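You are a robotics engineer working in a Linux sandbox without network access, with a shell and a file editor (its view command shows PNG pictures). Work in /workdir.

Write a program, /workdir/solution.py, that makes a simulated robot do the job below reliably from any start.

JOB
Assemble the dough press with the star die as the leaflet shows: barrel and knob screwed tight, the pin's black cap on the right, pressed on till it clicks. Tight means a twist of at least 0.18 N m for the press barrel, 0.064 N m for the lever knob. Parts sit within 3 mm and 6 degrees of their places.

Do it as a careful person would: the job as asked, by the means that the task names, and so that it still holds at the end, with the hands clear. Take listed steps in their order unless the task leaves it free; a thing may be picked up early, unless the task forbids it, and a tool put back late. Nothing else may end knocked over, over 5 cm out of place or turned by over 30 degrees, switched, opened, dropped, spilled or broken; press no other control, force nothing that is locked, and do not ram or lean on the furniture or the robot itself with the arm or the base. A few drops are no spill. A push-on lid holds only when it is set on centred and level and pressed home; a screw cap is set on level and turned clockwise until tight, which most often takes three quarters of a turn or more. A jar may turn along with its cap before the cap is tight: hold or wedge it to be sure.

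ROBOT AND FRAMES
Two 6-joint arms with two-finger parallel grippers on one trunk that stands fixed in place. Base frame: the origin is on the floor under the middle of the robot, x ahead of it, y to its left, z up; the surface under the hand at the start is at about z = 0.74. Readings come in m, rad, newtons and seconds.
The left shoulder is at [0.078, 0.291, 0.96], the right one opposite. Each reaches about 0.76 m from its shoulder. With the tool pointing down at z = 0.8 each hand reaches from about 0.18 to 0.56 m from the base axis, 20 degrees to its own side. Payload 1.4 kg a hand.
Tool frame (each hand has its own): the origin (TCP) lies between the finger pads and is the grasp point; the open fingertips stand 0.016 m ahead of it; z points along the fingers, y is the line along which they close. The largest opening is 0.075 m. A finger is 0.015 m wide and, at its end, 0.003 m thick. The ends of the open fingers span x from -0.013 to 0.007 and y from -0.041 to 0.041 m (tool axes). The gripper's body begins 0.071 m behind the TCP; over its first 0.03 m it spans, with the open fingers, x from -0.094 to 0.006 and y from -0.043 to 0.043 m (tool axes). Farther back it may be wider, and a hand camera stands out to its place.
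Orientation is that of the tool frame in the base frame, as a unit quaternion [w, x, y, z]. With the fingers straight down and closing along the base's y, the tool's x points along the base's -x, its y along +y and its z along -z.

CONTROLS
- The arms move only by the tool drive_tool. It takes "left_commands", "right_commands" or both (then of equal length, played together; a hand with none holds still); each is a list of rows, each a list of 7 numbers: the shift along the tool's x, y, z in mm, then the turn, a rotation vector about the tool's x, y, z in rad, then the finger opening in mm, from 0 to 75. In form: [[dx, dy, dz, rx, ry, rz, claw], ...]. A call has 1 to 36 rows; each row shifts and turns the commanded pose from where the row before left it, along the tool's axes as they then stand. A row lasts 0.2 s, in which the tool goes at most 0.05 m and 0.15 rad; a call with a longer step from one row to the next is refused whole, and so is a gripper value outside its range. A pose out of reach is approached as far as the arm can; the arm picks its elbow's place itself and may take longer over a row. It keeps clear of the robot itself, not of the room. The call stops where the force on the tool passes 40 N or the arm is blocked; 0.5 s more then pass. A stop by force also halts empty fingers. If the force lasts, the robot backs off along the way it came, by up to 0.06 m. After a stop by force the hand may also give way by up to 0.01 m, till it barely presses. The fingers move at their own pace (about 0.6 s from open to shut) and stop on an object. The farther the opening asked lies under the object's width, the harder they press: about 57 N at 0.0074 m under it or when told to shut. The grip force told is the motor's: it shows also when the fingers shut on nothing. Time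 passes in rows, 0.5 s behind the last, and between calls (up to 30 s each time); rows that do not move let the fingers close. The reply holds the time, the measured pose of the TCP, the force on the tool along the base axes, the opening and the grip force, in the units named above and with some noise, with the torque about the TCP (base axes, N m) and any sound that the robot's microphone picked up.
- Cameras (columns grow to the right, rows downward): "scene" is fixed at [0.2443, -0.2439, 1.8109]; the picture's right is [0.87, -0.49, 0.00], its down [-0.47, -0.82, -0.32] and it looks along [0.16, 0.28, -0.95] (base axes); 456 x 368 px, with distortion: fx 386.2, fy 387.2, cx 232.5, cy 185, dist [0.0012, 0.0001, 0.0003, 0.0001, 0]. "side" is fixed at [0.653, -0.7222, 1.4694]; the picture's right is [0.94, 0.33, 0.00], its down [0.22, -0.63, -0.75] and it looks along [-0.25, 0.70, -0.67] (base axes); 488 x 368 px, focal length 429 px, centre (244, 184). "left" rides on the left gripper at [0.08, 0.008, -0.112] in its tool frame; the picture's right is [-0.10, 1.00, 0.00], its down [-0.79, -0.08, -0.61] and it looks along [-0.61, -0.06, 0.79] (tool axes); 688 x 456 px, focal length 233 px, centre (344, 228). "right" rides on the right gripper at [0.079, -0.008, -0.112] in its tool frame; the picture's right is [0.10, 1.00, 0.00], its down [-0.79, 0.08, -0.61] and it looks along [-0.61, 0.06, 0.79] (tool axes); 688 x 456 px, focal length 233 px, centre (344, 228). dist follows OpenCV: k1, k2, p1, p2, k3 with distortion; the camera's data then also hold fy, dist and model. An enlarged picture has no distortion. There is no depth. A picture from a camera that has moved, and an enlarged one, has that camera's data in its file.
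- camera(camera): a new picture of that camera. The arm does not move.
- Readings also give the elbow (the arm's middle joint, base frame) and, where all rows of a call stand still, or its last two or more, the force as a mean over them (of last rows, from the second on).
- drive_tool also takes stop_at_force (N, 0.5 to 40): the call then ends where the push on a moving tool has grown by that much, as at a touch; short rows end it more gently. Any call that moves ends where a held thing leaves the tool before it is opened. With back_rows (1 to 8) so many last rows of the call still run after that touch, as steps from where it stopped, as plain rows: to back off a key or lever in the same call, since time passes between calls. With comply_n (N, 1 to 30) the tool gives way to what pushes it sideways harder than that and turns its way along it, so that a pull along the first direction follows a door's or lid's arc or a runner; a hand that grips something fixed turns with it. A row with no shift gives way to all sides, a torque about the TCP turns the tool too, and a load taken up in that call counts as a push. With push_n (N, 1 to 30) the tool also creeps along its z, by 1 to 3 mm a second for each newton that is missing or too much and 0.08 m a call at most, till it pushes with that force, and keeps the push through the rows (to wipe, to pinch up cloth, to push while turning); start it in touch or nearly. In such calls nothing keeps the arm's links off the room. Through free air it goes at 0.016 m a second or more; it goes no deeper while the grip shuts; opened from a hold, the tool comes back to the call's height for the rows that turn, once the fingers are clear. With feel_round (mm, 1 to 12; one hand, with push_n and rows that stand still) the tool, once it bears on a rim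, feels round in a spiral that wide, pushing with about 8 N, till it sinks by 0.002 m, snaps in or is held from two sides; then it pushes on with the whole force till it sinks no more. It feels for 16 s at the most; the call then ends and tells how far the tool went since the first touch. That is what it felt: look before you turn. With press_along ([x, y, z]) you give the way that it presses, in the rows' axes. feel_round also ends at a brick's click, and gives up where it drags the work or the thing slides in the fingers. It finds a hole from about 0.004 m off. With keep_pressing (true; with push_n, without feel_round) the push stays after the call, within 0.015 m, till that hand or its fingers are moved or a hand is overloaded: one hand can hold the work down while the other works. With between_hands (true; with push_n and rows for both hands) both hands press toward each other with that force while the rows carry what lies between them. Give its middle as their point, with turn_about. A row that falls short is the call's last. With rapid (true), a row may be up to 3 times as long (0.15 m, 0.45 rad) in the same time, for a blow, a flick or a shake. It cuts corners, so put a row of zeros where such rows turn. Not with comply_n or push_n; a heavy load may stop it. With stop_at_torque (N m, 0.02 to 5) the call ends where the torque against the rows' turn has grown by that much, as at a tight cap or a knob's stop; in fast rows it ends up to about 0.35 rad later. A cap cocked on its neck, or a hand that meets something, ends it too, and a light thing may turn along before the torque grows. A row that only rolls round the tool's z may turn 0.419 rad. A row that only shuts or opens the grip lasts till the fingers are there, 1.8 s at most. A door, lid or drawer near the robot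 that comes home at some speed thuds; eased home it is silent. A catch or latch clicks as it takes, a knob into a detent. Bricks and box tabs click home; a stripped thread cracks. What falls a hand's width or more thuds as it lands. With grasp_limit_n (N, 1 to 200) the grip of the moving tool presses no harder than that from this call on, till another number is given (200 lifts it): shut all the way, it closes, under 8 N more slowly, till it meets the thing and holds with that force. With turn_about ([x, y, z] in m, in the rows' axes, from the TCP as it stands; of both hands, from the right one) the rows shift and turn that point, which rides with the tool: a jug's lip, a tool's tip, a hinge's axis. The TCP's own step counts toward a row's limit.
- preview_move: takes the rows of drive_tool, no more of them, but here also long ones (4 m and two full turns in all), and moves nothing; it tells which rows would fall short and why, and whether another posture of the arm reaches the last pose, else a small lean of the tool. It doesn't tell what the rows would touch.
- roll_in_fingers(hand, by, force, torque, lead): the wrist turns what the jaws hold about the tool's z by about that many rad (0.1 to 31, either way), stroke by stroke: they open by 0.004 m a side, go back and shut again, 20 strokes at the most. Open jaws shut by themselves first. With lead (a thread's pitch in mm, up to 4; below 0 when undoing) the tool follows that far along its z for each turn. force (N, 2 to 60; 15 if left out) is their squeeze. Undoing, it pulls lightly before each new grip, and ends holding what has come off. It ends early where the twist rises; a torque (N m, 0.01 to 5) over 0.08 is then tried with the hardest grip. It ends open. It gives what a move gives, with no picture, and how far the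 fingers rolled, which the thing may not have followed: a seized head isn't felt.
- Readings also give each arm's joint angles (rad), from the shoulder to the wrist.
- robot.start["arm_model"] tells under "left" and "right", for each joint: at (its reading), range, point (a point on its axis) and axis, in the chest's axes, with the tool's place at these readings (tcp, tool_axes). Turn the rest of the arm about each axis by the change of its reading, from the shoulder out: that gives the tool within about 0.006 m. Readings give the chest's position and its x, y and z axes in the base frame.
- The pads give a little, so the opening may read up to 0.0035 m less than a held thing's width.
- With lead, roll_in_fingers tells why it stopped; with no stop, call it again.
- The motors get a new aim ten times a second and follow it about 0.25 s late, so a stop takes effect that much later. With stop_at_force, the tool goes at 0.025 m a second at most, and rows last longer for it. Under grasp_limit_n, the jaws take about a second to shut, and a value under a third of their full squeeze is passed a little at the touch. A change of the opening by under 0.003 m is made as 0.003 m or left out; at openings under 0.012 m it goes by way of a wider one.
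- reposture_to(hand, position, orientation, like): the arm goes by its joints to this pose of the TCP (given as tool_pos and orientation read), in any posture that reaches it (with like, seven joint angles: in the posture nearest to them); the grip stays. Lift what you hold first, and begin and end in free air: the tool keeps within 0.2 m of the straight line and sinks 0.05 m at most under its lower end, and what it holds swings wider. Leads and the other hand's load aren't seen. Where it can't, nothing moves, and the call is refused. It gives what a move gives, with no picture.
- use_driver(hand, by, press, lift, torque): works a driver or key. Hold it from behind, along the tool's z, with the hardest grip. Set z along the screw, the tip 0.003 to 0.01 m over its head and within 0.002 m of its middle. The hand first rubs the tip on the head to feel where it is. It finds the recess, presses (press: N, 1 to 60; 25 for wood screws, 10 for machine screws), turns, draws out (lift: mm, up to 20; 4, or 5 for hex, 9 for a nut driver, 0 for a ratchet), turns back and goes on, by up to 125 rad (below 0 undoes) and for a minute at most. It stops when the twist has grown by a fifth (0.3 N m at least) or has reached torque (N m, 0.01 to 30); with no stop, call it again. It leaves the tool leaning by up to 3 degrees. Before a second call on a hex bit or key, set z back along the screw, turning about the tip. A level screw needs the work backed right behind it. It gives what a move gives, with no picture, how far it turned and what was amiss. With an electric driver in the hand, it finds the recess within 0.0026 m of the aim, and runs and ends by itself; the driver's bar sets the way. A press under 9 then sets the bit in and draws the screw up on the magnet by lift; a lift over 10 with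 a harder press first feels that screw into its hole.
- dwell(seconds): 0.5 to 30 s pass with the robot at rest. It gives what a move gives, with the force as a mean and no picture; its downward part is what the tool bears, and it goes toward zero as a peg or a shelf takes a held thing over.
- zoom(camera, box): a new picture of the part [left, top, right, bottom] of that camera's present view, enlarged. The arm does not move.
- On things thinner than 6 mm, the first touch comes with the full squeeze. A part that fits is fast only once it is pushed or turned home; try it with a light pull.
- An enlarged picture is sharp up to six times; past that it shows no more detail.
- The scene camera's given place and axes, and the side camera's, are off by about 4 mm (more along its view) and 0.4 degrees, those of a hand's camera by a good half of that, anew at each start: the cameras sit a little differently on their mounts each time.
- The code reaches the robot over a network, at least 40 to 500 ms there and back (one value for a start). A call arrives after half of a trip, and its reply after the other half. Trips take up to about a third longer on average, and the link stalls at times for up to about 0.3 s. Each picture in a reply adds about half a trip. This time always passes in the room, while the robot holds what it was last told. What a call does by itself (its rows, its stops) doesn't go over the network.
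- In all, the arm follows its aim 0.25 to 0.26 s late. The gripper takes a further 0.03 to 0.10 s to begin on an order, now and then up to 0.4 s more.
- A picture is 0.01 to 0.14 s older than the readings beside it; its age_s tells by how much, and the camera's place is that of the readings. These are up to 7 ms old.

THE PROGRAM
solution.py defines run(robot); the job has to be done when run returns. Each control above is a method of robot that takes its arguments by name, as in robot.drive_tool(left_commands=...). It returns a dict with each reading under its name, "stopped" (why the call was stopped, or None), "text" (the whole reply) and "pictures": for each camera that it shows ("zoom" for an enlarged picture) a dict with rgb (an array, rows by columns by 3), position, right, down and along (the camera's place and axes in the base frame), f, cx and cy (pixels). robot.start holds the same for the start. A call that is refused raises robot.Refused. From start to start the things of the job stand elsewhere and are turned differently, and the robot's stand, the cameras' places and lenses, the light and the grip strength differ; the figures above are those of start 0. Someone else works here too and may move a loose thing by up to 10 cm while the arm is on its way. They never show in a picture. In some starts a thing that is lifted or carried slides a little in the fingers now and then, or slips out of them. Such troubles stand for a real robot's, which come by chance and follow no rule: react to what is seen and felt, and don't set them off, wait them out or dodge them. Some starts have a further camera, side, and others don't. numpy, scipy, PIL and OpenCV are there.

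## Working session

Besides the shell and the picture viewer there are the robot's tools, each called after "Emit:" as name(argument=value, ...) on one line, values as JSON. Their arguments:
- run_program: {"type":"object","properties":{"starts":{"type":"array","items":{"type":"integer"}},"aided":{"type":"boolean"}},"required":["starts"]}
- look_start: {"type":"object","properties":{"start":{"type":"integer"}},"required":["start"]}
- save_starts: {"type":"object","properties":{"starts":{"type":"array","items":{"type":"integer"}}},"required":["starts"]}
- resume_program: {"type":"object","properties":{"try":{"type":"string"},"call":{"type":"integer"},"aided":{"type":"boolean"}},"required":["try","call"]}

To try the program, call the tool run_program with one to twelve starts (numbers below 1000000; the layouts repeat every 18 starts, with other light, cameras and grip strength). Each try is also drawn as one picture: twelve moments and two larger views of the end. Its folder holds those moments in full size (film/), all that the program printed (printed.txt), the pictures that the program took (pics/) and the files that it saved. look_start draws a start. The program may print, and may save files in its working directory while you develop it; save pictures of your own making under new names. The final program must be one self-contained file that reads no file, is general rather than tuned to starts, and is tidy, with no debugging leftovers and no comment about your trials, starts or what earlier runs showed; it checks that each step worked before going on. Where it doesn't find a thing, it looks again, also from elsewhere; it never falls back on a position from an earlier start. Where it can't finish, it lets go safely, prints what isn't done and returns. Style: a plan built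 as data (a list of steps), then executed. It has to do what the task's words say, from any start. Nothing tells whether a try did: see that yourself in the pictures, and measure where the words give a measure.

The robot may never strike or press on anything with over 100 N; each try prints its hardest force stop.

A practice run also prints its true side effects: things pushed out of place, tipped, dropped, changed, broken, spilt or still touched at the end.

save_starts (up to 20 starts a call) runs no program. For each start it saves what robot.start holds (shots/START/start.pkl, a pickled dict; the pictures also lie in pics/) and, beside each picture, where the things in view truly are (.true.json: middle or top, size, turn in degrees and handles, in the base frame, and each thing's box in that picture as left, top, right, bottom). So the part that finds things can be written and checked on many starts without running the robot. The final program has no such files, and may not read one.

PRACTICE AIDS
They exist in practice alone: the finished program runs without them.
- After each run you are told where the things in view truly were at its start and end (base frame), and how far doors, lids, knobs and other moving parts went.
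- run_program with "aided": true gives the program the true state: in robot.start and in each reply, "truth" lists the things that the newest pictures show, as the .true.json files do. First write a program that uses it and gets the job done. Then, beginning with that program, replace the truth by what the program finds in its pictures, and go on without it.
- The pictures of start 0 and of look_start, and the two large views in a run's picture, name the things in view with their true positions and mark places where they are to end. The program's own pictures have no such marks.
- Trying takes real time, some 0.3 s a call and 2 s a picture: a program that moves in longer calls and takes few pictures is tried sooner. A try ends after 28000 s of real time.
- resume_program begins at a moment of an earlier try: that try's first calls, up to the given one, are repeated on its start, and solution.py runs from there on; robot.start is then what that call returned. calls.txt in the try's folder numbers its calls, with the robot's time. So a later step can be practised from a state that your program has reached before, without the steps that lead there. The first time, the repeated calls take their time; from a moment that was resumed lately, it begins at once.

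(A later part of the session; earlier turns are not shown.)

View /workdir/runs/047_start70/film.png

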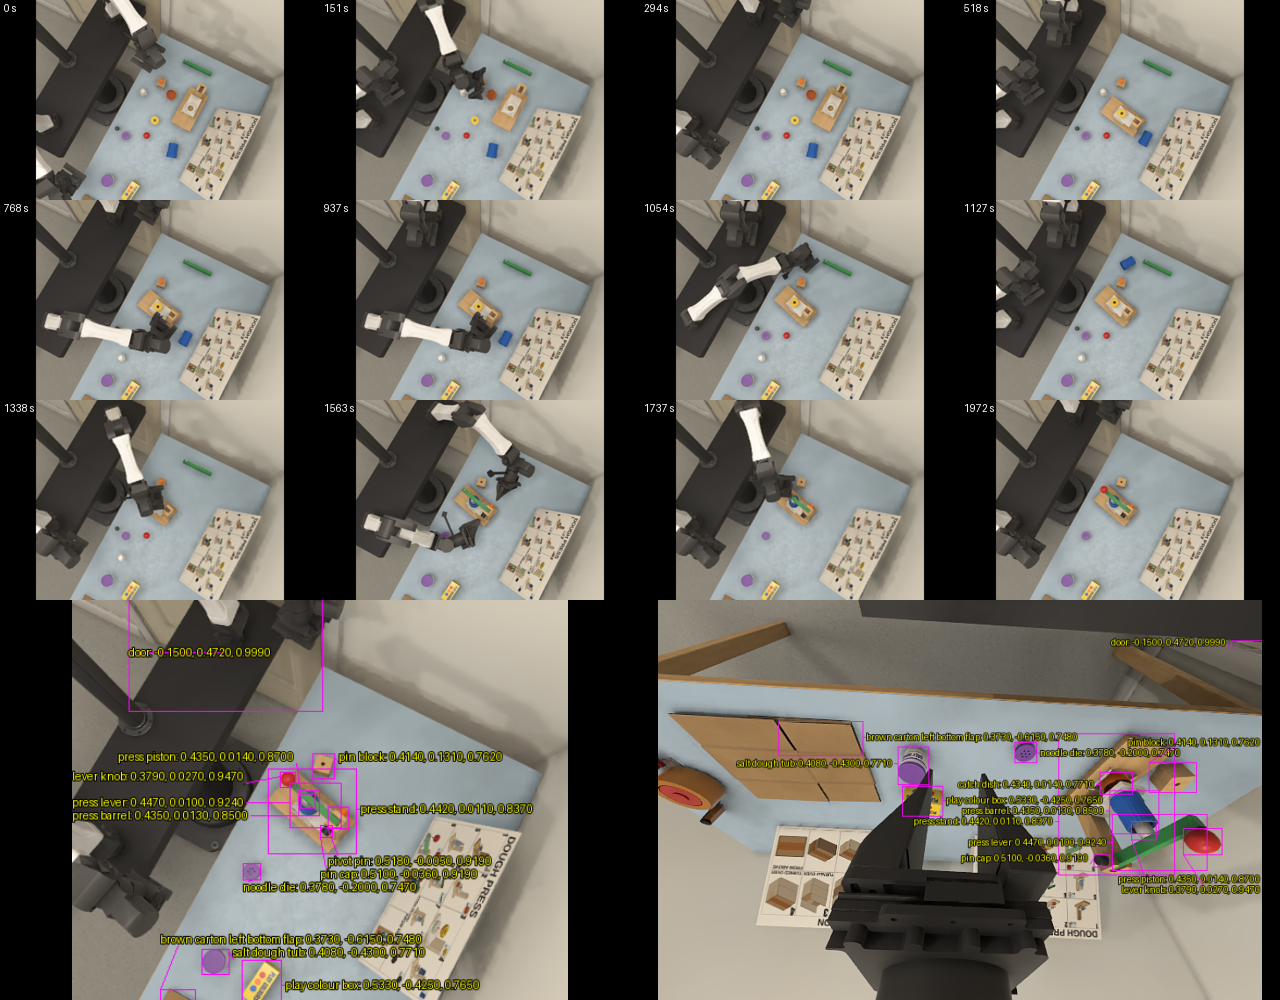

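```bash
cd /workdir; cat src/f_arms.py src/g_cell.py
```

```text
# ---------------------------------------------------------------- where the hands truly are

def root(covariance):
    """Rows whose sum, each taken a normally distributed number of times, has this covariance."""
    return np.linalg.cholesky(covariance).T


def spread(shifts, turns_in_degrees):
    return np.diag(np.r_[np.broadcast_to(shifts, 3), np.broadcast_to(turns_in_degrees, 3) * DEG] ** 2)


class Calibration:
    """A Kalman filter for what the readings miss, fed by views of the stand.

    For each arm it holds the joints' offsets and gains, the foot's place and the camera's mount; then the stand's place.
    """
    ARM_SPREAD = np.r_[np.array([1, 1, 1, 2.5, 2, 2.5]) * DEG, [0.012] * 6, 7, 7, 3, 2.2, 2.2, 2.2, [0.25 * DEG] * 3]
    TYPICAL_JOINTS = np.array([0, 0.7, -0.2, 0.8, 0, 0])
    SLICES = {"left": slice(0, 21), "right": slice(21, 42)}

    def __init__(self):
        self.begin(np.eye(4))

    def begin(self, stand):
        """Knows nothing but the stand's pose."""
        self.state = np.zeros(45)
        self.covariance = sum(self.surprise(0, hand) for hand in SIDES)
        self.set_stand(stand, 1.0)

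    def surprise(self, stand, hand=None):
        """The covariance of a shift of the stand by some mm, and of an arm of which nothing is known."""
        spreads = np.r_[np.zeros(42), stand, stand, stand / 100]
        if hand:
            spreads[self.SLICES[hand]] = self.ARM_SPREAD
        return np.diag(spreads ** 2)

    def frames(self, hand, joints, state=None):
        own = (self.state if state is None else state)[self.SLICES[hand]]
        true_joints = joints + own[:6] + own[6:12] * (joints - self.TYPICAL_JOINTS)
        return [shift(*own[12:15]) @ frame for frame in joint_frames(hand, true_joints)]

    def joints(self, hand, tool):
        """What the joints read when the tool truly is at this pose."""
        own = self.state[self.SLICES[hand]]
        return (joints_for(hand, shift(*-own[12:15]) @ tool) - own[:6] + own[6:12] * self.TYPICAL_JOINTS) / (1 + own[6:12])

    def camera(self, arm, state=None):
        own = (self.state if state is None else state)[self.SLICES[arm.hand]]
        return self.frames(arm.hand, arm.joints, state)[-1] @ arm.mount @ step_pose(own[15:21])

    def set_stand(self, at, doubt):
        self.state[42:] = at[0, 3], at[1, 3], yaw_of(at)
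        self.covariance[42:], self.covariance[:, 42:] = 0, 0
        self.doubt_stand(doubt)

    def doubt_stand(self, doubt):
        self.covariance += self.surprise(doubt)

    def stand(self, state=None):
        return on_table(*(self.state if state is None else state)[42:])

    def rates(self, sight):
        """How a pose in a camera's frame, given as a function of the state, changes with the state."""
        base = sight(self.state)
        return np.array([step_between(base, sight(self.state + step)) for step in 1e-4 * np.eye(45)]).T * 1e4

    def doubt(self, sight, surprise):
        rates = self.rates(sight)
        return rates @ (self.covariance + surprise) @ rates.T + spread(0.7, 0.2)

    def learn(self, sight, seen, doubt, remaining, surprise):
        """Takes in a seen pose, whose covariance was doubt before the fit and is remaining after it."""
        rates, before = self.rates(sight), self.state
        gain = (self.covariance + surprise) @ rates.T @ np.linalg.inv(doubt)
        for _ in range(3):
            self.state = before + gain @ (step_between(sight(self.state), seen) + rates @ (self.state - before))
        self.covariance += surprise - gain @ (doubt - remaining) @ gain.T


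# ---------------------------------------------------------------- the arms

OPEN = 75.0
STIFFNESS = np.array([80, 80, 80, 10, 10, 10])


class Lag:
    """How far each joint rests behind its aim: a bias, and the trail of its friction against its last motion."""

    def __init__(self):
        self.state = np.c_[np.zeros(6), [0.005, 0.012, 0.009, 0.008, 0.006, 0.006]]
        self.covariance = np.tile(np.diag([0.008, 0.003]) ** 2, (6, 1, 1))

    def at(self, signs):
        return self.state[:, 0] + signs * self.state[:, 1]

    def doubt_bias(self):
        self.covariance[:, 0, 0] += 0.015 ** 2

    def forget_bias(self):
        self.state[:, 0], self.covariance[:, 0], self.covariance[:, :, 0] = 0, 0, 0
        self.covariance[:, 0, 0] = 0.006 ** 2

    def learn(self, signs, moved, lags):
        surprises = lags - self.at(signs)
        for j in np.flatnonzero((signs * moved > 0.002) | (signs * surprises > 0.004)):
            rates, doubt = np.array([1, signs[j]]), self.covariance[j] + np.eye(2) * 0.001 ** 2
            variance = rates @ doubt @ rates + 0.0035 ** 2
            gain = doubt @ rates / variance
            self.state[j] += gain * np.clip(surprises[j], -2.5 * variance ** 0.5, 2.5 * variance ** 0.5)
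            self.covariance[j] = doubt - np.outer(gain, rates @ doubt)
        self.state = np.clip(self.state, [-0.03, 0.002], [0.03, 0.026])


class Arm:
    """An arm's readings and the joint angles it was last told (aim), which are only roughly known while it is adrift.

    It may carry a part, by one of that part's holds; load is its body in the tool frame.
    To get free of the work, it spreads its fingers to opening and goes straight to exit.
    """

    def __init__(self, hand, start, calibration):
        self.hand, self.calibration, self.lag = hand, calibration, Lag()
        self.read(start)
        self.aim, self.claw, self.opening, self.exit = self.joints, OPEN, OPEN, None
        self.part, self.hold, self.load, self.adrift = None, None, None, True
        view = View(start["pictures"][hand])
        self.mount, self.field = invert(tool_at(hand, self.joints)) @ view.at, 0.95 * view.centre / view.f

    def read(self, reply):
        side, self.readings = SIDES[self.hand], reply[self.hand + "_joint angles"]
        joints = (np.delete(self.readings, 2) - np.pi / 2 * np.array([0, 0, 1, 0, 1, 0])) * [-side, 1, 1, 1, side, -side]
        place = tool_at(self.hand, joints)[:3, 3]
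        rates = jacobian(self.hand, joints, place)[:3]
        self.joints = joints + np.linalg.pinv(rates) @ (reply[self.hand + "_tool_pos"] - place / 1000)
        self.gap = 1000 * reply[self.hand + "_finger_gap"]
        self.force, self.torque = np.array(reply[self.hand + "_force"]), np.array(reply[self.hand + "_torque"])

    @property
    def tool(self):
        return self.calibration.frames(self.hand, self.joints)[-1]

    @property
    def engaged(self):
        return self.exit is not None

    @property
    def tip(self):
        """The point of the held part that goes in first, in the tool frame."""
        return carry(self.load.at, (0, 72 if self.part == "lever" else 0, 0))

    def joints_for(self, tool):
        return self.calibration.joints(self.hand, tool)

    def balls(self, joints, gap=None, load=None):
        """For a stack of postures, the balls that cover the arm, its hand and a load."""
        frames = self.calibration.frames(self.hand, np.atleast_2d(joints))
        carried = hand_balls(max(self.gap, self.claw) if gap is None else gap)
        carried = carried if load is None else np.r_[carried, load.balls()]
        return np.concatenate([carry_balls(frames[-1], carried), link_balls(frames)], 1)

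    def gaps(self, balls, joints=None):
        """The free space between each ball and this arm, as it stands or in another posture."""
        own = self.balls(self.joints if joints is None else joints, load=self.load)[0]
        own = np.r_[own[own[:, 3] > 5], own[own[:, 3] <= 5][::5] + [0, 0, 0, 5]]
        out, reach = np.full(len(balls), ROOMY), balls[:, 3:] + 50 + ROOMY
        near = np.flatnonzero(((balls[:, :3] > own[:, :3].min(0) - reach) & (balls[:, :3] < own[:, :3].max(0) + reach)).all(1))
        if len(near):
            out[near] = np.minimum((cdist(balls[near, :3], own[:, :3]) - own[:, 3]).min(1) - balls[near, 3], ROOMY)
        return out

    def line(self, tool, pace=10.0, about=(0, 0, 0)):
        """Postures, one a row, that take a point of the tool straight to its place at that pose, pace mm a row."""
        a, b = self.tool @ shift(*about), tool @ shift(*about)
        step = step_between(a, b)
        count = int(max(np.linalg.norm(step[:3]), 250 * np.linalg.norm(step[3:])) / pace) + 1
        return self.joints_for(np.array([a @ step_pose(step * (i + 1) / count) for i in range(count)]) @ invert(shift(*about)))

    def lead(self, path, knock=0.0):
        """Aims that make the joints follow a path in spite of friction, and the way in which each turns last.

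        Slight knocks keep slow joints from sticking.
        """
        path = np.r_[[self.joints], path]
        signs = np.sign(np.diff(path, axis=0)) * (np.ptp(path, axis=0) > 0.002)
        signs = np.r_[signs[:1], signs]
        aims = path + self.lag.at(signs)
        if knock:
            aims = np.r_[aims + knock * signs * (-1) ** np.arange(len(aims))[::-1, None], aims[-1:]]
        return aims, signs[-1]

    def strain(self, joints, force, about=(0, 0, 0), torque=(0, 0, 0)):
        """How far the aim has to lie beyond a posture for a point of the tool to exert a force (base axes)."""
        rates = jacobian(self.hand, joints, carry(tool_at(self.hand, joints), about))
        return rates.T @ np.r_[force, torque] / STIFFNESS

    def paced(self, aims):
        """The aims, with more between them where a step is too long for a row."""
        aims = np.r_[[self.aim], aims]
        while (counts := (row_lengths(self.hand, aims) / 49).astype(int) + 1).max() > 1:
            aims = np.concatenate([aims[:1]] + [np.linspace(a, b, count + 1)[1:] for a, b, count in zip(aims, aims[1:], counts)])
        return aims[1:]

    def rows(self, aims):
        tools = tool_at(self.hand, np.r_[[self.aim], aims])
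        return [[*map(float, step_between(a, b)), float(self.claw)] for a, b in zip(tools, tools[1:])]


def row_lengths(hand, postures):
    """The tool's steps between postures in mm, with turns counted as the robot limits them."""
    tools = tool_at(hand, postures)
    steps = np.array([step_between(a, b) for a, b in zip(tools, tools[1:])])
    return np.maximum(np.linalg.norm(steps[:, :3], axis=1), 333 * np.linalg.norm(steps[:, 3:], axis=1))


def eased(hand, postures, pace):
    """Postures, one a row, that lead through the given ones with a soft start and stop, at most pace mm a row."""
    fine = np.concatenate([postures[:1]] + [np.linspace(a, b, 13)[1:] for a, b in zip(postures, postures[1:])])
    way = np.r_[0, np.cumsum(row_lengths(hand, fine) + 1e-6)]
    speeds = np.ones(int(way[-1] / pace) + 2)
    speeds[[0, -1]] = 0.5
    marks = np.cumsum(speeds) / speeds.sum() * way[-1]
    return np.stack([np.interp(marks, way, column) for column in fine.T], 1)


# ---------------------------------------------------------------- moving and looking

# The postures in which an arm is out of the other one's way, and out of the scene camera's sight of the table.
PARKED = {hand: joints_for(hand, shift(225, 335 * side, 1010) @ down(0, 5 * DEG)) for hand, side in SIDES.items()}
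TUCKED = {hand: joints_for(hand, shift(112, 180 * side, 1010) @ down(-66 * DEG * side)) for hand, side in SIDES.items()}


class Cell:
    """The robot and what it knows of the things before it.

    A familiar thing, once seen, may have toppled when it is found anew; till that is looked into, it is unsure.
    Mirages are places where a closer look did not bear a finding out.
    """

    def __init__(self, robot):
        self.robot, self.calibration = robot, Calibration()
        self.arms = {hand: Arm(hand, robot.start, self.calibration) for hand in SIDES}
        self.table_colours = {name: View(picture).table for name, picture in robot.start["pictures"].items()}
        self.loose, self.mounted, self.doubted, self.lost_stand = {}, {}, set(), True
        self.familiar, self.unsure, self.mirages = set(), set(), []
        self.backdrop, self.clutter, self.reserved, self.inland = Backdrop(), [], [], np.zeros(GRID.shape[:2])
        self.random, self.troubles, self.heard = np.random.default_rng(0), 0, ""

    @property
    def stand(self):
        return self.calibration.stand()

    def other(self, arm):
        return next(other for other in self.arms.values() if other is not arm)

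    def holder(self, name):
        return next((arm for arm in self.arms.values() if arm.part == name), None)

    def knows(self, name):
        if name == "stand":
            return not self.lost_stand
        return name in self.loose or name in self.mounted or self.holder(name) is not None

    def bodies(self, without=()):
        """The parts that no hand holds. Loose ones are known in the base frame, mounted ones in the stand's."""
        poses = {"stand": self.stand, **self.loose, **{name: self.stand @ at for name, at in self.mounted.items()}}
        return [Body(SHAPES[name], at) for name, at in poses.items() if name not in without and not self.holder(name)]

    def clearance(self, arm, joints, gap=None, load=None, without=(), later=False):
        """For each posture, the free space to the things around and that to the table; later, an idle arm is parked."""
        balls, other = arm.balls(joints, gap, load), self.other(arm)
        flat = balls.reshape(-1, 4)
        gaps = [thing.gaps(flat) for thing in self.bodies(without) + self.clutter + [self.backdrop, ROOM]]
        gaps.append(other.gaps(flat, PARKED[other.hand] if later and not other.engaged else None))
        return np.min(gaps, 0).reshape(balls.shape[:2]).min(1), (balls[..., 2] - balls[..., 3]).min(1) - TABLE_Z

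    # ------------------------------------------------------------ moves

    def drive(self, aims, **options):
        """Plays aims for one arm or both, a row each; returns why it was stopped, if it was."""
        if not all(np.isfinite(path).all() and joint_room(path).min() > -0.15 for path in aims.values()):
            raise Trouble("a move leads out of reach")
        aims = {arm: arm.paced(path) for arm, path in aims.items()}
        count = max(map(len, aims.values()))
        aims = {arm: np.r_[path, np.repeat(path[-1:], count - len(path), 0)] for arm, path in aims.items()}
        for first in range(0, count, 36):
            pieces = {arm: path[first:first + 36] for arm, path in aims.items()}
            reply = self.robot.drive_tool(**{arm.hand + "_commands": arm.rows(piece) for arm, piece in pieces.items()}, **options)
            self.take_in(reply)
            for arm, piece in pieces.items():
                arm.aim = piece[-1]
                if reply["stopped"]:
                    arm.aim, arm.adrift = arm.joints, True
                    arm.lag.doubt_bias()
            if reply["stopped"]:
                return reply["stopped"]
        return None

    def take_in(self, reply):
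        self.heard += reply["text"]
        for arm in self.arms.values():
            if arm.hand + "_tool_pos" in reply:
                arm.read(reply)

    def realign(self, arm):
        """Tells an arm in free air to stay where it is, which makes its aim known exactly."""
        arm.aim, arm.adrift, tool = arm.joints, False, tool_at(arm.hand, arm.joints)
        with suppress(self.robot.Refused):
            self.take_in(self.robot.reposture_to(hand=arm.hand, position=(tool[:3, 3] / 1000).tolist(), like=list(arm.readings),
                                                 orientation=np.roll(Rotation.from_matrix(tool[:3, :3]).as_quat(), 1).tolist()))
            arm.lag.forget_bias()

    def move(self, arm, path, knock=0.0, free=False):
        """Follows postures; a slow move through free air also tells how the joints lag."""
        before, (aims, signs) = arm.joints, arm.lead(path, knock)
        stopped = self.drive({arm: aims})
        if stopped:
            raise Trouble(f"the {arm.hand} arm was stopped: {stopped}")
        if free:
            self.check_arrival(arm, path[-1])
            arm.lag.learn(signs, arm.joints - before, arm.aim - arm.joints)

    def glide(self, arm, tool, pace=3.0, about=(0, 0, 0), free=True):
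        self.move(arm, arm.line(tool, pace, about), 0.004, free)

    def settle(self, arm, tool, within=1.5, about=(0, 0, 8)):
        """Goes straight to a pose in free air until a point of the tool is near enough; returns how far off it is."""
        def off():
            return np.linalg.norm((carry(arm.tool, about) - carry(tool, about)) * [1, 1, 0.7])

        if off() > 20:
            self.move(arm, arm.line(blend(arm.tool, tool, 1 - 9 / off()), 12, about), free=True)
        for _ in range(4):
            self.glide(arm, tool, about=about)
            if off() < within:
                break
        return off()

    def relax(self, arm):
        """Takes the strain out of an arm."""
        self.drive({arm: np.linspace(arm.aim, arm.joints + arm.lag.at(0), 4)[1:]})

    def set_claw(self, arm, claw, **options):
        arm.claw = claw
        self.drive({arm: np.array([arm.aim])}, **options)

    def is_free(self, arm, postures, ends):
        """Whether a path keeps its distance, which may be less near its ends."""
        path = np.r_[postures[:1], eased(arm.hand, postures, 14.0)]
        if joint_room(path).min() < min(0.02, joint_room(postures[[0, -1]]).min() - 1e-6):
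            return False
        way = 14.0 * np.arange(len(path))
        need = np.minimum(np.minimum(ends[0] + 0.1 * way, ends[1] + 0.1 * way[::-1]) - 3, 16)
        return all((np.minimum(*self.clearance(arm, path[i::4], load=arm.load)) >= need[i::4]).all()
                   for i in range(min(4, len(path))))

    def retreats(self, arm, posture, count):
        """Random postures that lie back along the fingers and up from a given one."""
        tool = self.calibration.frames(arm.hand, posture)[-1]
        return arm.joints_for(np.array([shift(z=up) @ tool @ shift(z=-back) for up, back in self.random.uniform(0, 90, (count, 2))]))

    def route(self, arm, start, goal):
        """Postures to pass through on a free way between two postures, or None."""
        ends = np.minimum(*self.clearance(arm, np.array([start, goal]), load=arm.load))
        if self.is_free(arm, np.array([start, goal]), ends):
            return np.array([start, goal])
        for count, size, retreat in ((1, 0.12, 0), (2, 0.12, 0), (0, 0, 1), (1, 0.3, 0), (1, 0.2, 1), (2, 0.25, 0), (2, 0.4, 1)):
            shares = np.sort(self.random.uniform(-0.1, 1.1, (150, count, 1)), 1).clip(0, 1)
            vias = start + shares * (goal - start) + size * (self.random.normal(size=(150, count, 6)) - [0, 0.8, 0, 0.6, 0, 0])
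            if retreat:
                vias = np.concatenate([self.retreats(arm, start, 150)[:, None], vias, self.retreats(arm, goal, 150)[:, None]], 1)
            routes = sorted((np.r_[[start], via, [goal]] for via in vias if joint_room(via).min() > 0.05),
                            key=lambda postures: np.linalg.norm(np.diff(postures, axis=0) * [2, 2, 1.5, 1, 1, 0.7], axis=1).sum())
            for postures in routes[:70]:
                if (np.minimum(*self.clearance(arm, postures[1:-1], load=arm.load)).min() > 14
                        and self.is_free(arm, postures, ends)):
                    return postures
        return None

    def go(self, arm, goal):
        """Moves by the joints along a free way, which may lead through the arm's parking place; a load goes slowly."""
        arm.exit = None
        if arm.adrift:
            self.realign(arm)
        if self.other(arm).gaps(arm.balls(goal, load=arm.load)[0]).min() > 0:
            for stops in ([arm.joints, goal], [arm.joints, PARKED[arm.hand], goal]):
                routes = [self.route(arm, a, b) for a, b in zip(stops, stops[1:])]
                if all(route is not None for route in routes):
                    self.move(arm, np.concatenate([eased(arm.hand, route, 18.0 if arm.part else 38.0) for route in routes]))
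                    return self.check_arrival(arm, goal, 25.0)
        raise Trouble(f"no free way for the {arm.hand} arm")

    def check_arrival(self, arm, goal, within=16.0):
        off = np.linalg.norm((tool_at(arm.hand, goal) - tool_at(arm.hand, arm.joints))[:3, 3])
        if off > within or np.abs(arm.aim - arm.joints).max() > 0.09:
            self.realign(arm)
            raise Trouble(f"the {arm.hand} arm did not get where it was sent")

    def rest(self, arm, postures):
        """Takes an arm out of the way."""
        if np.abs(arm.joints - postures[arm.hand]).max() > 0.1:
            self.go(arm, postures[arm.hand])

    def travel(self, arm, tool):
        """Goes to a tool pose; an idle arm makes way."""
        goal, other = arm.joints_for(tool), self.other(arm)
        if joint_room(goal) < 0:
            raise Trouble("a place is out of reach")
        ahead = arm.balls(np.linspace(arm.joints, goal, 8), load=arm.load).reshape(-1, 4)
        if not other.engaged and other.gaps(ahead + [0, 0, 0, 15]).min() < ROOMY:
            try:
                self.rest(other, PARKED)
            except Trouble:
                self.rest(arm, PARKED)
                self.rest(other, PARKED)
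        self.go(arm, goal)

    # ------------------------------------------------------------ looks

    def picture(self, camera, whole=None, points=None, most=3.0):
        """A new view from a camera; given its whole view and some points, enlarged on these."""
        if points is not None:
            pixels = whole.pixels(points)
            low, high = np.clip(pixels.min(0), 0, whole.size), np.clip(pixels.max(0), 0, whole.size)
            size = whole.size * max(((high - low) / whole.size).max(), 1 / most)
            if size[0] < 0.85 * whole.size[0]:
                corner = np.clip((low + high - size) / 2, 0, whole.size - size)
                box = [int(v) for v in (*corner, *(corner + size))]
                return View(self.robot.zoom(camera=camera, box=box)["pictures"]["zoom"], self.table_colours[camera])
        return View(self.robot.camera(camera=camera)["pictures"][camera], self.table_colours[camera])

    def blank_view(self, arm):
        view = View(self.robot.start["pictures"][arm.hand], self.table_colours[arm.hand])
        view.at = self.calibration.camera(arm)
        return view

    def look(self, arm, bodies=None, margin=12.0, most=3.0):
        """A view from a hand's camera, enlarged on some bodies."""
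        view = self.picture(arm.hand, self.blank_view(arm), bodies and around(bodies, margin), most)
        view.at = self.calibration.camera(arm)
        return view

    def hiding(self, without):
        """All that may hide a part from a camera."""
        hands = [Body(hand_shapes(arm.gap), arm.tool) for arm in self.arms.values()]
        loads = [Body(arm.load.shapes, arm.tool @ arm.load.at) for arm in self.arms.values() if arm.load and arm.part not in without]
        return self.bodies(without) + hands + loads

    def sight(self, arm, view, shapes, place, own_doubt, without, least=0.0, surprises=()):
        """Fits shapes whose pose is a function of the calibration's state, and learns from it. Returns the pose or None.

        While the fit is poor, it is tried anew with each of some surprises added to the calibration's covariance.
        """
        def relative(state):
            return invert(self.calibration.camera(arm, state)) @ place(state)

        view.at = self.calibration.camera(arm)
        body, hiding, best = Body(shapes, place(self.calibration.state)), self.hiding(without), None
        for count, surprise in enumerate((0.0, *surprises)):
            doubt = self.calibration.doubt(relative, surprise) + own_doubt
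            fit = Fit([view], body, root(doubt), hiding, start=1.2 * self.random.normal(size=6) if count > 2 else 0.0)
            if fit.good and fit.support > least and np.linalg.norm(fit.amounts) < (5.5 if count else np.inf):
                best, least = (fit, doubt, surprise), fit.support + 0.1
                if fit.support > 0.78:
                    break
        if best is None:
            return None
        fit, doubt, surprise = best
        seen = invert(view.at) @ fit.at
        self.calibration.learn(relative, seen, doubt, fit.remaining, surprise)
        view.at = self.calibration.camera(arm)
        return view.at @ seen

    def see_stand(self, arm, view=None, widely=False):
        """The stand's pose as a hand's camera sees it; widely allows for a hand that is far from where it is thought."""
        slight, great = self.calibration.surprise(4), self.calibration.surprise(2, arm.hand)
        for margin, least, surprises in ((12, 0.72, [slight]), (26, 0.55, [slight] + ([great] * 7 if widely else [3 * slight]))):
            view = view or self.look(arm, [Body(SHAPES["stand"], self.stand)], margin)
            seen = self.sight(arm, view, SHAPES["stand"], self.calibration.stand, spread(0.3, 0.2), ["stand"], least, surprises)
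            if seen is not None:
                return seen
            view = None
        self.lost_stand = True
        raise Trouble("the stand is not where it was")

    def see_loose(self, arm, name):
        """Measures where a loose thing rests, as this hand sees it."""
        at = self.loose[name]
        body = showing(name, at)
        middle = on_table(*body.corners().mean(0)[:2])
        for doubt in (5.0, 13.0):
            modes = freedom((doubt, doubt, 0), (0, 0, doubt), invert(at) @ middle)
            view = self.look(arm, [body], 2.5 * doubt + 6)
            seen = self.sight(arm, view, body.shapes, lambda state: at, modes.T @ modes, [name])
            if seen is not None:
                moved = seen @ invert(at) @ middle
                self.loose[name] = on_table(*moved[:2, 3], yaw_of(moved)) @ invert(middle) @ at
                if self.is_reversed(name, view, seen):
                    self.loose[name] = self.loose[name] @ REVERSED
                    raise Trouble("the lever lies the other way round")
                return self.loose[name]
        self.mirages.append((name, self.loose.pop(name)))
        raise Trouble(f"the {name} is not where it was")

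    def see_mounted(self, arm, name, stand, view=None, looser=0.0):
        """Measures how a part sits on the stand, as just seen by this hand; False if it is not seen there.

        A looser search also follows the way on which the part comes out.
        """
        at, (shifts, tilts) = stand @ self.mounted[name], PLAY[name]
        bodies = [Body(SHAPES[name], at @ shift(*count * STEPS_OUT.get(name, 5 * EZ))) for count in range(4 if looser else 1)]
        view = view or self.look(arm, bodies, 10 + 3 * looser)
        hinge = invert(SEATS[name]) @ shift(*PIVOT) if name == "lever" else None
        modes = freedom(np.add(shifts, looser), np.add(tilts, 1.5 * looser), hinge)
        fit = max((Fit([view], body, modes, self.hiding([name])) for body in bodies), key=lambda fit: fit.merit)
        if fit.good:
            self.mounted[name] = invert(stand) @ (fit.at @ REVERSED if self.is_reversed(name, view, fit.at) else fit.at)
        return fit.good

    def is_reversed(self, name, view, at):
        """Whether a view shows the stud of the unpinned lever at the other end than its pose has it."""
        if name != "lever" or "pin" in self.mounted:
            return False
        own, other = (stud_evidence(view, end, self.hiding([name])) for end in (at, at @ REVERSED))
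        return other > max(own + 0.7, 0.15)

    def see_load(self, arm):
        """Measures how the held part sits in the fingers; False if it is not seen there."""
        load, hiding, best = arm.load, self.hiding([arm.part]), None
        body = Body(load.shapes, arm.tool @ load.at)
        for doubt in (1.0, 3.0, 7.0):
            view = self.look(arm, [body], 6 * doubt + 4, 5.0)
            modes = freedom((min(2 * doubt, 8), 1.5, min(2 * doubt, 8)), (0.7, 2 * doubt, 0.7), invert(load.at))
            fit = Fit([view], body, modes, hiding)
            best = fit if fit.likely and (best is None or fit.support > best.support + 0.05) else best
            if best and best.support > 0.6 and (doubt > 1 or np.abs(best.amounts).max() < 2):
                break
        else:  # It may have swung far about the line on which the fingers close.
            modes = freedom((5, 1.5, 5), (0.7, 6, 0.7), invert(load.at))
            swung = [shift(z=-4) @ arm.tool @ turn(EY, angle * DEG) @ load.at for angle in range(-36, 37, 12)]
            fit = max((Fit([view], Body(load.shapes, at), modes, hiding) for at in swung), key=lambda fit: fit.merit)
            best = fit if fit.good and fit.support > max(0.55, best.support + 0.1 if best else 0) else best
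        if best:
            load.at = invert(arm.tool) @ best.at
        return best is not None
```

```bash
cd /workdir; sed -n 20,130p runs/047_start70/moves.txt | cut -c1-260 | head -120; cat src/b_kin.py
```

```text
ARR 37 rest 1.3
38 {} right n17 claw 75 pos [ 111.4 -180.6 1011. ] F [0.2 0.1 0.4] T [-0.04 -0.01  0.02] gap 75.0 grip 0.0
ARR 38 rest 1.3
41 {} left n15 claw 75 pos [518.2 101.4 880.2] F [-1.6  2.  -0.1] T [ 0.04  0.04 -0.02] gap 75.0 grip 0.2
ARR 41 travel 2.2
43 {} left n11 claw 75 pos [552.8 235.5 947.2] F [-2.4 -0.3 -1. ] T [ 0.04 -0.02  0.05] gap 75.0 grip 0.1
ARR 43 travel 1.7
45 {} left n9 claw 75 pos [503.8 227.2 920.7] F [0.9 0.  1.2] T [ 0.    0.07 -0.01] gap 75.0 grip 0.0
ARR 45 travel 0.7
47 {} right n15 claw 75 pos [513.8  25.3 911.8] F [-1.8 -1.6 -1.3] T [ 0.01  0.01 -0.03] gap 75.0 grip 0.1
ARR 47 travel 2.6
49 {} left n16 claw 75 pos [ 223.3  334.4 1010.9] F [ 1.3 -0.1  0.9] T [-0.01 -0.05  0.  ] gap 75.0 grip 0.0
ARR 49 rest 2.0
50 {} right n10 claw 75 pos [455.4 101.9 916.2] F [-2.9 -4.2 -1.1] T [-0.02 -0.04  0.03] gap 75.0 grip 0.1
ARR 50 travel 0.7
52 {} left n3 claw 75 pos [ 223.5  333.4 1010.7] F [ 0.9 -0.3 -0.4] T [-0.01 -0.01  0.01] gap 75.0 grip 0.1
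53 {} right n3 claw 75 pos [455.7 101.5 917.5] F [-1.7 -2.6 -1.2] T [ 0.02 -0.04 -0.01] gap 75.0 grip 0.0
54 {} left n13 claw 75 pos [ 112.1  179.9 1009.9] F [ 0.5 -0.8  0.8] T [-0.02  0.03 -0.01] gap 75.0 grip 0.2
ARR 54 rest 0.2
55 {} right n17 claw 75 pos [ 112.9 -180.1 1010.1] F [1.1 1.7 1.1] T [-0.01 -0.02 -0.01] gap 75.0 grip 0.1
ARR 55 rest 0.9
58 {} left n16 claw 75 pos [507.4 118.3 922.8] F [-2.5  0.7 -0.3] T [ 0.    0.03 -0.05] gap 75.0 grip 0.0
ARR 58 travel 0.9
60 {} left n15 claw 75 pos [502.9 227.7 918.8] F [ 1.8 -1.1 -0.9] T [0.   0.01 0.02] gap 75.0 grip 0.1
ARR 60 travel 0.8
62 {} left n9 claw 75 pos [552.9 233.2 946.5] F [-3.2  0.  -1.1] T [ 0.01 -0.04 -0.01] gap 75.0 grip 0.1
ARR 62 travel 1.3
64 {} right n15 claw 75 pos [506.2   7.1 962.9] F [-3.  -1.9 -1.1] T [-0.03  0.01 -0.03] gap 75.0 grip 0.0
ARR 64 travel 2.0
66 {} right n15 claw 75 pos [448.7  65.4 905. ] F [1.5 1.2 0. ] T [-0.02  0.03  0.05] gap 75.0 grip 0.1
ARR 66 travel 1.8
68 {} right n10 claw 75 pos [504.5 -47.7 905.1] F [0.2 0.4 0.8] T [0.   0.02 0.  ] gap 75.0 grip 0.0
ARR 68 travel 2.1
70 {} left n12 claw 75 pos [ 223.7  334.6 1010.8] F [-0.1 -0.6  1. ] T [-0.02 -0.02  0.  ] gap 75.0 grip 0.1
ARR 70 rest 1.6
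71 {} right n14 claw 75 pos [ 225.5 -334.4 1009.2] F [1.  0.3 0.7] T [-0.02  0.02 -0.02] gap 75.0 grip 0.1
ARR 71 rest 1.1
74 {} left n13 claw 75 pos [511.8  97.1 930.9] F [ 0.   0.3 -0.6] T [ 0.    0.02 -0.01] gap 75.0 grip 0.0
ARR 74 travel 1.8
76 {} left n13 claw 75 pos [503.6 226.9 920.5] F [2.  0.1 0.5] T [-0.02  0.02  0.04] gap 75.0 grip 0.1
ARR 76 travel 1.0
78 {} left n9 claw 75 pos [555.1 232.6 947.3] F [-2.9 -0.8 -0.9] T [ 0.02 -0.06  0.02] gap 75.0 grip 0.1
ARR 78 travel 0.9
80 {} right n17 claw 75 pos [533.5  38.9 881.3] F [-3.1 -1.8  0.6] T [ 0.   -0.01  0.02] gap 75.0 grip 0.0
ARR 80 travel 1.5
82 {} right n10 claw 75 pos [452.9 103.  916.5] F [-2.5 -4.6 -0.7] T [ 0.03 -0.03  0.02] gap 75.0 grip 0.0
ARR 82 travel 1.3
84 {} right n19 claw 75 pos [588.9 -82.7 915.9] F [-2.1  0.1  0.7] T [-0.02 -0.01 -0.01] gap 75.0 grip 0.1
ARR 84 travel 4.8
86 {} right n6 claw 75 pos [511.4 -49.8 913.7] F [-2.6 -1.5 -0.1] T [ 0.03  0.02 -0.01] gap 75.0 grip 0.0
87 {} left n3 claw 75 pos [555.2 232.3 945.4] F [0.6 0.4 0. ] T [ 0.01 -0.01 -0.02] gap 75.0 grip 0.0
88 {} right n3 claw 75 pos [508.6 -51.4 910.1] F [-2.4 -1.3 -0.3] T [-0.03 -0.04  0.02] gap 75.0 grip 0.1
89 {} left n16 claw 75 pos [ 111.1  180.5 1005. ] F [ 0.9 -0.5  0.8] T [-0.03  0.01 -0.01] gap 75.0 grip 0.1
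ARR 89 rest 5.1
91 {} right n15 claw 75 pos [ 111.5 -181.1 1009.8] F [0.3 0.3 0.1] T [0.02 0.01 0.03] gap 75.0 grip 0.1
ARR 91 rest 1.2
94 {} left n13 claw 75 pos [476.1 112.7 962.6] F [-1.5  0.9 -0.4] T [-0.01  0.   -0.01] gap 75.0 grip 0.1
ARR 94 travel 1.7
96 {} left n15 claw 75 pos [445.2  55.6 919.9] F [ 1.7 -1.2  0.1] T [ 0.04  0.03 -0.02] gap 75.0 grip 0.1
ARR 96 travel 3.0
98 {} left n7 claw 75 pos [546.1  56.7 896.8] F [-2.6  2.   0.4] T [ 0.   -0.03  0.04] gap 75.0 grip 0.0
ARR 98 travel 1.0
100 {} left n15 claw 75 pos [ 223.9  333.1 1009.7] F [ 0.9 -0.2  1.3] T [0.03 0.   0.01] gap 75.0 grip 0.0
ARR 100 rest 2.2
101 {} right n17 claw 75 pos [549.1  20.  881.8] F [-3.  -0.1 -0.8] T [ 0.01 -0.01  0.  ] gap 75.0 grip 0.1
ARR 101 travel 2.4
103 {} right n12 claw 75 pos [453.5 103.7 918.3] F [0.4 1.6 1. ] T [0.   0.03 0.09] gap 75.0 grip 0.1
ARR 103 travel 1.9
105 {} right n6 claw 75 pos [452.6  24.2 897.9] F [1.2 0.1 0.3] T [-0.04  0.01 -0.04] gap 75.0 grip 0.1
ARR 105 travel 5.6
107 {} right n15 claw 75 pos [ 224.5 -334.3 1010.5] F [-0.1  0.5  0.9] T [-0.03  0.   -0.04] gap 75.0 grip 0.0
ARR 107 rest 1.0
110 {} left n13 claw 75 pos [493.7 101.3 911. ] F [-1.8  2.   0.6] T [ 0.01  0.03 -0.01] gap 75.0 grip 0.0
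ARR 110 travel 1.6
112 {} left n12 claw 75 pos [553.7 233.6 950.9] F [-3.4  0.2 -0.6] T [ 0.03 -0.03  0.03] gap 75.0 grip 0.1
ARR 112 travel 2.5
114 {} left n9 claw 75 pos [505.3 224.7 923.7] F [ 1.6 -0.7 -0.3] T [-0.02  0.01 -0.02] gap 75.0 grip 0.0
ARR 114 travel 2.7
116 {} right n16 claw 75 pos [511.2  23.2 911. ] F [-3.1 -2.1 -0.7] T [0.03 0.   0.02] gap 75.0 grip 0.1
ARR 116 travel 2.8
118 {} left n15 claw 75 pos [ 223.8  335.3 1010.4] F [-0.5  0.  -0.8] T [-0.02 -0.02 -0.04] gap 75.0 grip 0.2
ARR 118 rest 1.3
119 {} right n10 claw 75 pos [452.4 102.4 916.4] F [-1.9 -3.6 -0.1] T [-0.01  0.02  0.04] gap 75.0 grip 0.1
ARR 119 travel 1.6
121 {} right n19 claw 75 pos [587.5 -82.1 914.2] F [ 1.4 -0.2  0.3] T [-0.03  0.01 -0.02] gap 75.0 grip 0.0
ARR 121 travel 6.0
123 {} right n6 claw 75 pos [547.  -70.9 907.8] F [-2.4 -0.7 -0.4] T [-0.01 -0.03  0.01] gap 75.0 grip 0.1
124 {} left n3 claw 75 pos [ 224.1  334.4 1008.2] F [2.1 0.2 0.9] T [0.   0.03 0.01] gap 75.0 grip 0.1
125 {} right n3 claw 75 pos [549.1 -70.2 911.4] F [-2.4 -0.5 -0.1] T [ 0.03 -0.04  0.02] gap 75.0 grip 0.0
126 {} left n12 claw 75 pos [ 106.9  181.7 1004.2] F [ 0.8 -1.3 -0.1] T [-0.02  0.    0.01] gap 75.0 grip 0.1
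ARR 126 rest 7.9
128 {} right n16 claw 75 pos [ 112.2 -180.1 1010.7] F [0.3 1.2 0.1] T [0.04 0.   0.  ] gap 75.0 grip 0.0
ARR 128 rest 0.7
131 {} right n13 claw 75 pos [ 225.4 -335.1 1009. ] F [-0.8  1.1  0.1] T [ 0.01  0.05 -0.03] gap 75.0 grip 0.1
ARR 131 rest 1.1
132 {} left n16 claw 75 pos [474.9  65.8 885.9] F [-1.6  0.1  0.4] T [ 0.03  0.02 -0.02] gap 75.0 grip 0.1
ARR 132 travel 7.2
134 {} left n14 claw 75 pos [551.6 229.8 946.5] F [-2.4 -1.  -0.8] T [ 0.01 -0.05  0.01] gap 75.0 grip 0.0
ARR 134 travel 5.1
136 {} left n9 claw 75 pos [470.4 189.3 918.7] F [ 1.2  0.3 -0.2] T [-0.02  0.02  0.04] gap 75.0 grip 0.1
ARR 136 travel 5.9
138 {} right n17 claw 75 pos [547.6  18.4 878.5] F [-2.1 -1.1  0.2] T [-0.03 -0.02 -0.02] gap 75.0 grip 0.1
ARR 138 travel 2.2
140 {} left n14 claw 75 pos [ 224.1  334.2 1007. ] F [ 0.4  0.  -0.3] T [ 0.02 -0.03  0.02] gap 75.0 grip 0.1
ARR 140 rest 3.2
141 {} right n11 claw 75 pos [452.2 105.5 916.2] F [-1.3 -2.7  0.2] T [ 0.02 -0.02  0.03] gap 75.0 grip 0.1
ARR 141 travel 2.0
143 {} right n6 claw 75 pos [452.8  23.7 897.9] F [0.4 1.9 0.2] T [ 0.    0.04 -0.03] gap 75.0 grip 0.1
ARR 143 travel 4.1
145 {} right n15 claw 75 pos [ 225.5 -334.4 1010.1] F [ 0.   0.1 -0.3] T [ 0.01  0.   -0.05] gap 75.0 grip 0.0
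ARR 145 rest 0.8


# ---------------------------------------------------------------- arm kinematics

SIDES = {"left": 1, "right": -1}
JOINT_LOW = np.array([-2.55, -1.536, -1.536, -1.536, -1.536, -2.059])
JOINT_HIGH = np.array([2.55, 2.059, 1.483, 1.536, 1.536, 2.059])
JOINT_AXES = np.array([EZ, EY, EY, EY, EZ, EX])
LINKS = np.array([[60, 0, 960], [20, 0, 0], [0, 0, 264], [245, 0, 60], [74, 0, 0], [0, 0, 0]], float)
WRIST_TO_TOOL = pose([[0, 0, 1], [0, 1, 0], [-1, 0, 0]], (166.3, 0, -44.0))


def joint_frames(hand, joints):
    """The frames behind each of the six joints, then the tool; joints may be a stack."""
    frames, frame = [], shift(y=300 * SIDES[hand])
    for link, axis, angle in zip(LINKS, JOINT_AXES, np.transpose(joints)):
        frame = frame @ shift(*link) @ turns(axis, angle)
        frames.append(frame)
    return frames + [frame @ WRIST_TO_TOOL]


def tool_at(hand, joints):
    return joint_frames(hand, joints)[-1]


def joints_for(hand, tool):
    """Joint angles of the elbow-up posture for a tool pose or a stack of them; nan beyond the arm's length."""
    wrist = tool @ invert(WRIST_TO_TOOL)
    x, y, z = (wrist[..., :3, 3] - [60, 300 * SIDES[hand], 960]).T
    base = np.arctan2(y, x)
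    r = turns(EZ, -base) @ wrist
    pitch, roll = np.arctan2(-r[..., 2, 0], r[..., 0, 0]), np.arctan2(-r[..., 1, 2], r[..., 1, 1])
    yaw = np.arcsin(np.clip(r[..., 1, 0], -1, 1))
    out, up = np.hypot(x, y) - 20 - 74 * np.cos(pitch), z + 74 * np.sin(pitch)
    upper, fore, span = 264.0, np.hypot(245, 60), np.hypot(out, up)
    with np.errstate(invalid="ignore"):
        shoulder = np.arctan2(out, up) - np.arccos((upper ** 2 + span ** 2 - fore ** 2) / (2 * upper * span))
        elbow = np.arccos((span ** 2 - upper ** 2 - fore ** 2) / (2 * upper * fore)) - np.arctan2(245, 60)
    return np.stack([base, shoulder, elbow, wrap(pitch - shoulder - elbow), yaw, roll], -1)


def joint_room(joints):
    """How far the nearest joint is from its end; a nearly straight elbow or folded wrist counts as near its end."""
    rooms = np.minimum(joints - JOINT_LOW, JOINT_HIGH - joints).min(-1)
    rooms = np.minimum(rooms, np.minimum(0.5 * (joints[..., 2] + 1.1), 1.35 - np.abs(joints[..., 4])))
    return np.nan_to_num(rooms, nan=-1.0)


def jacobian(hand, joints, point):
    """Speed of a point that rides with the tool (m) and the tool's turning, for each joint's speed."""
    axes = [(frame[:3, :3] @ axis, frame[:3, 3]) for frame, axis in zip(joint_frames(hand, joints), JOINT_AXES)]
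    return np.array([np.r_[np.cross(axis, point - origin) / 1000, axis] for axis, origin in axes]).T
```

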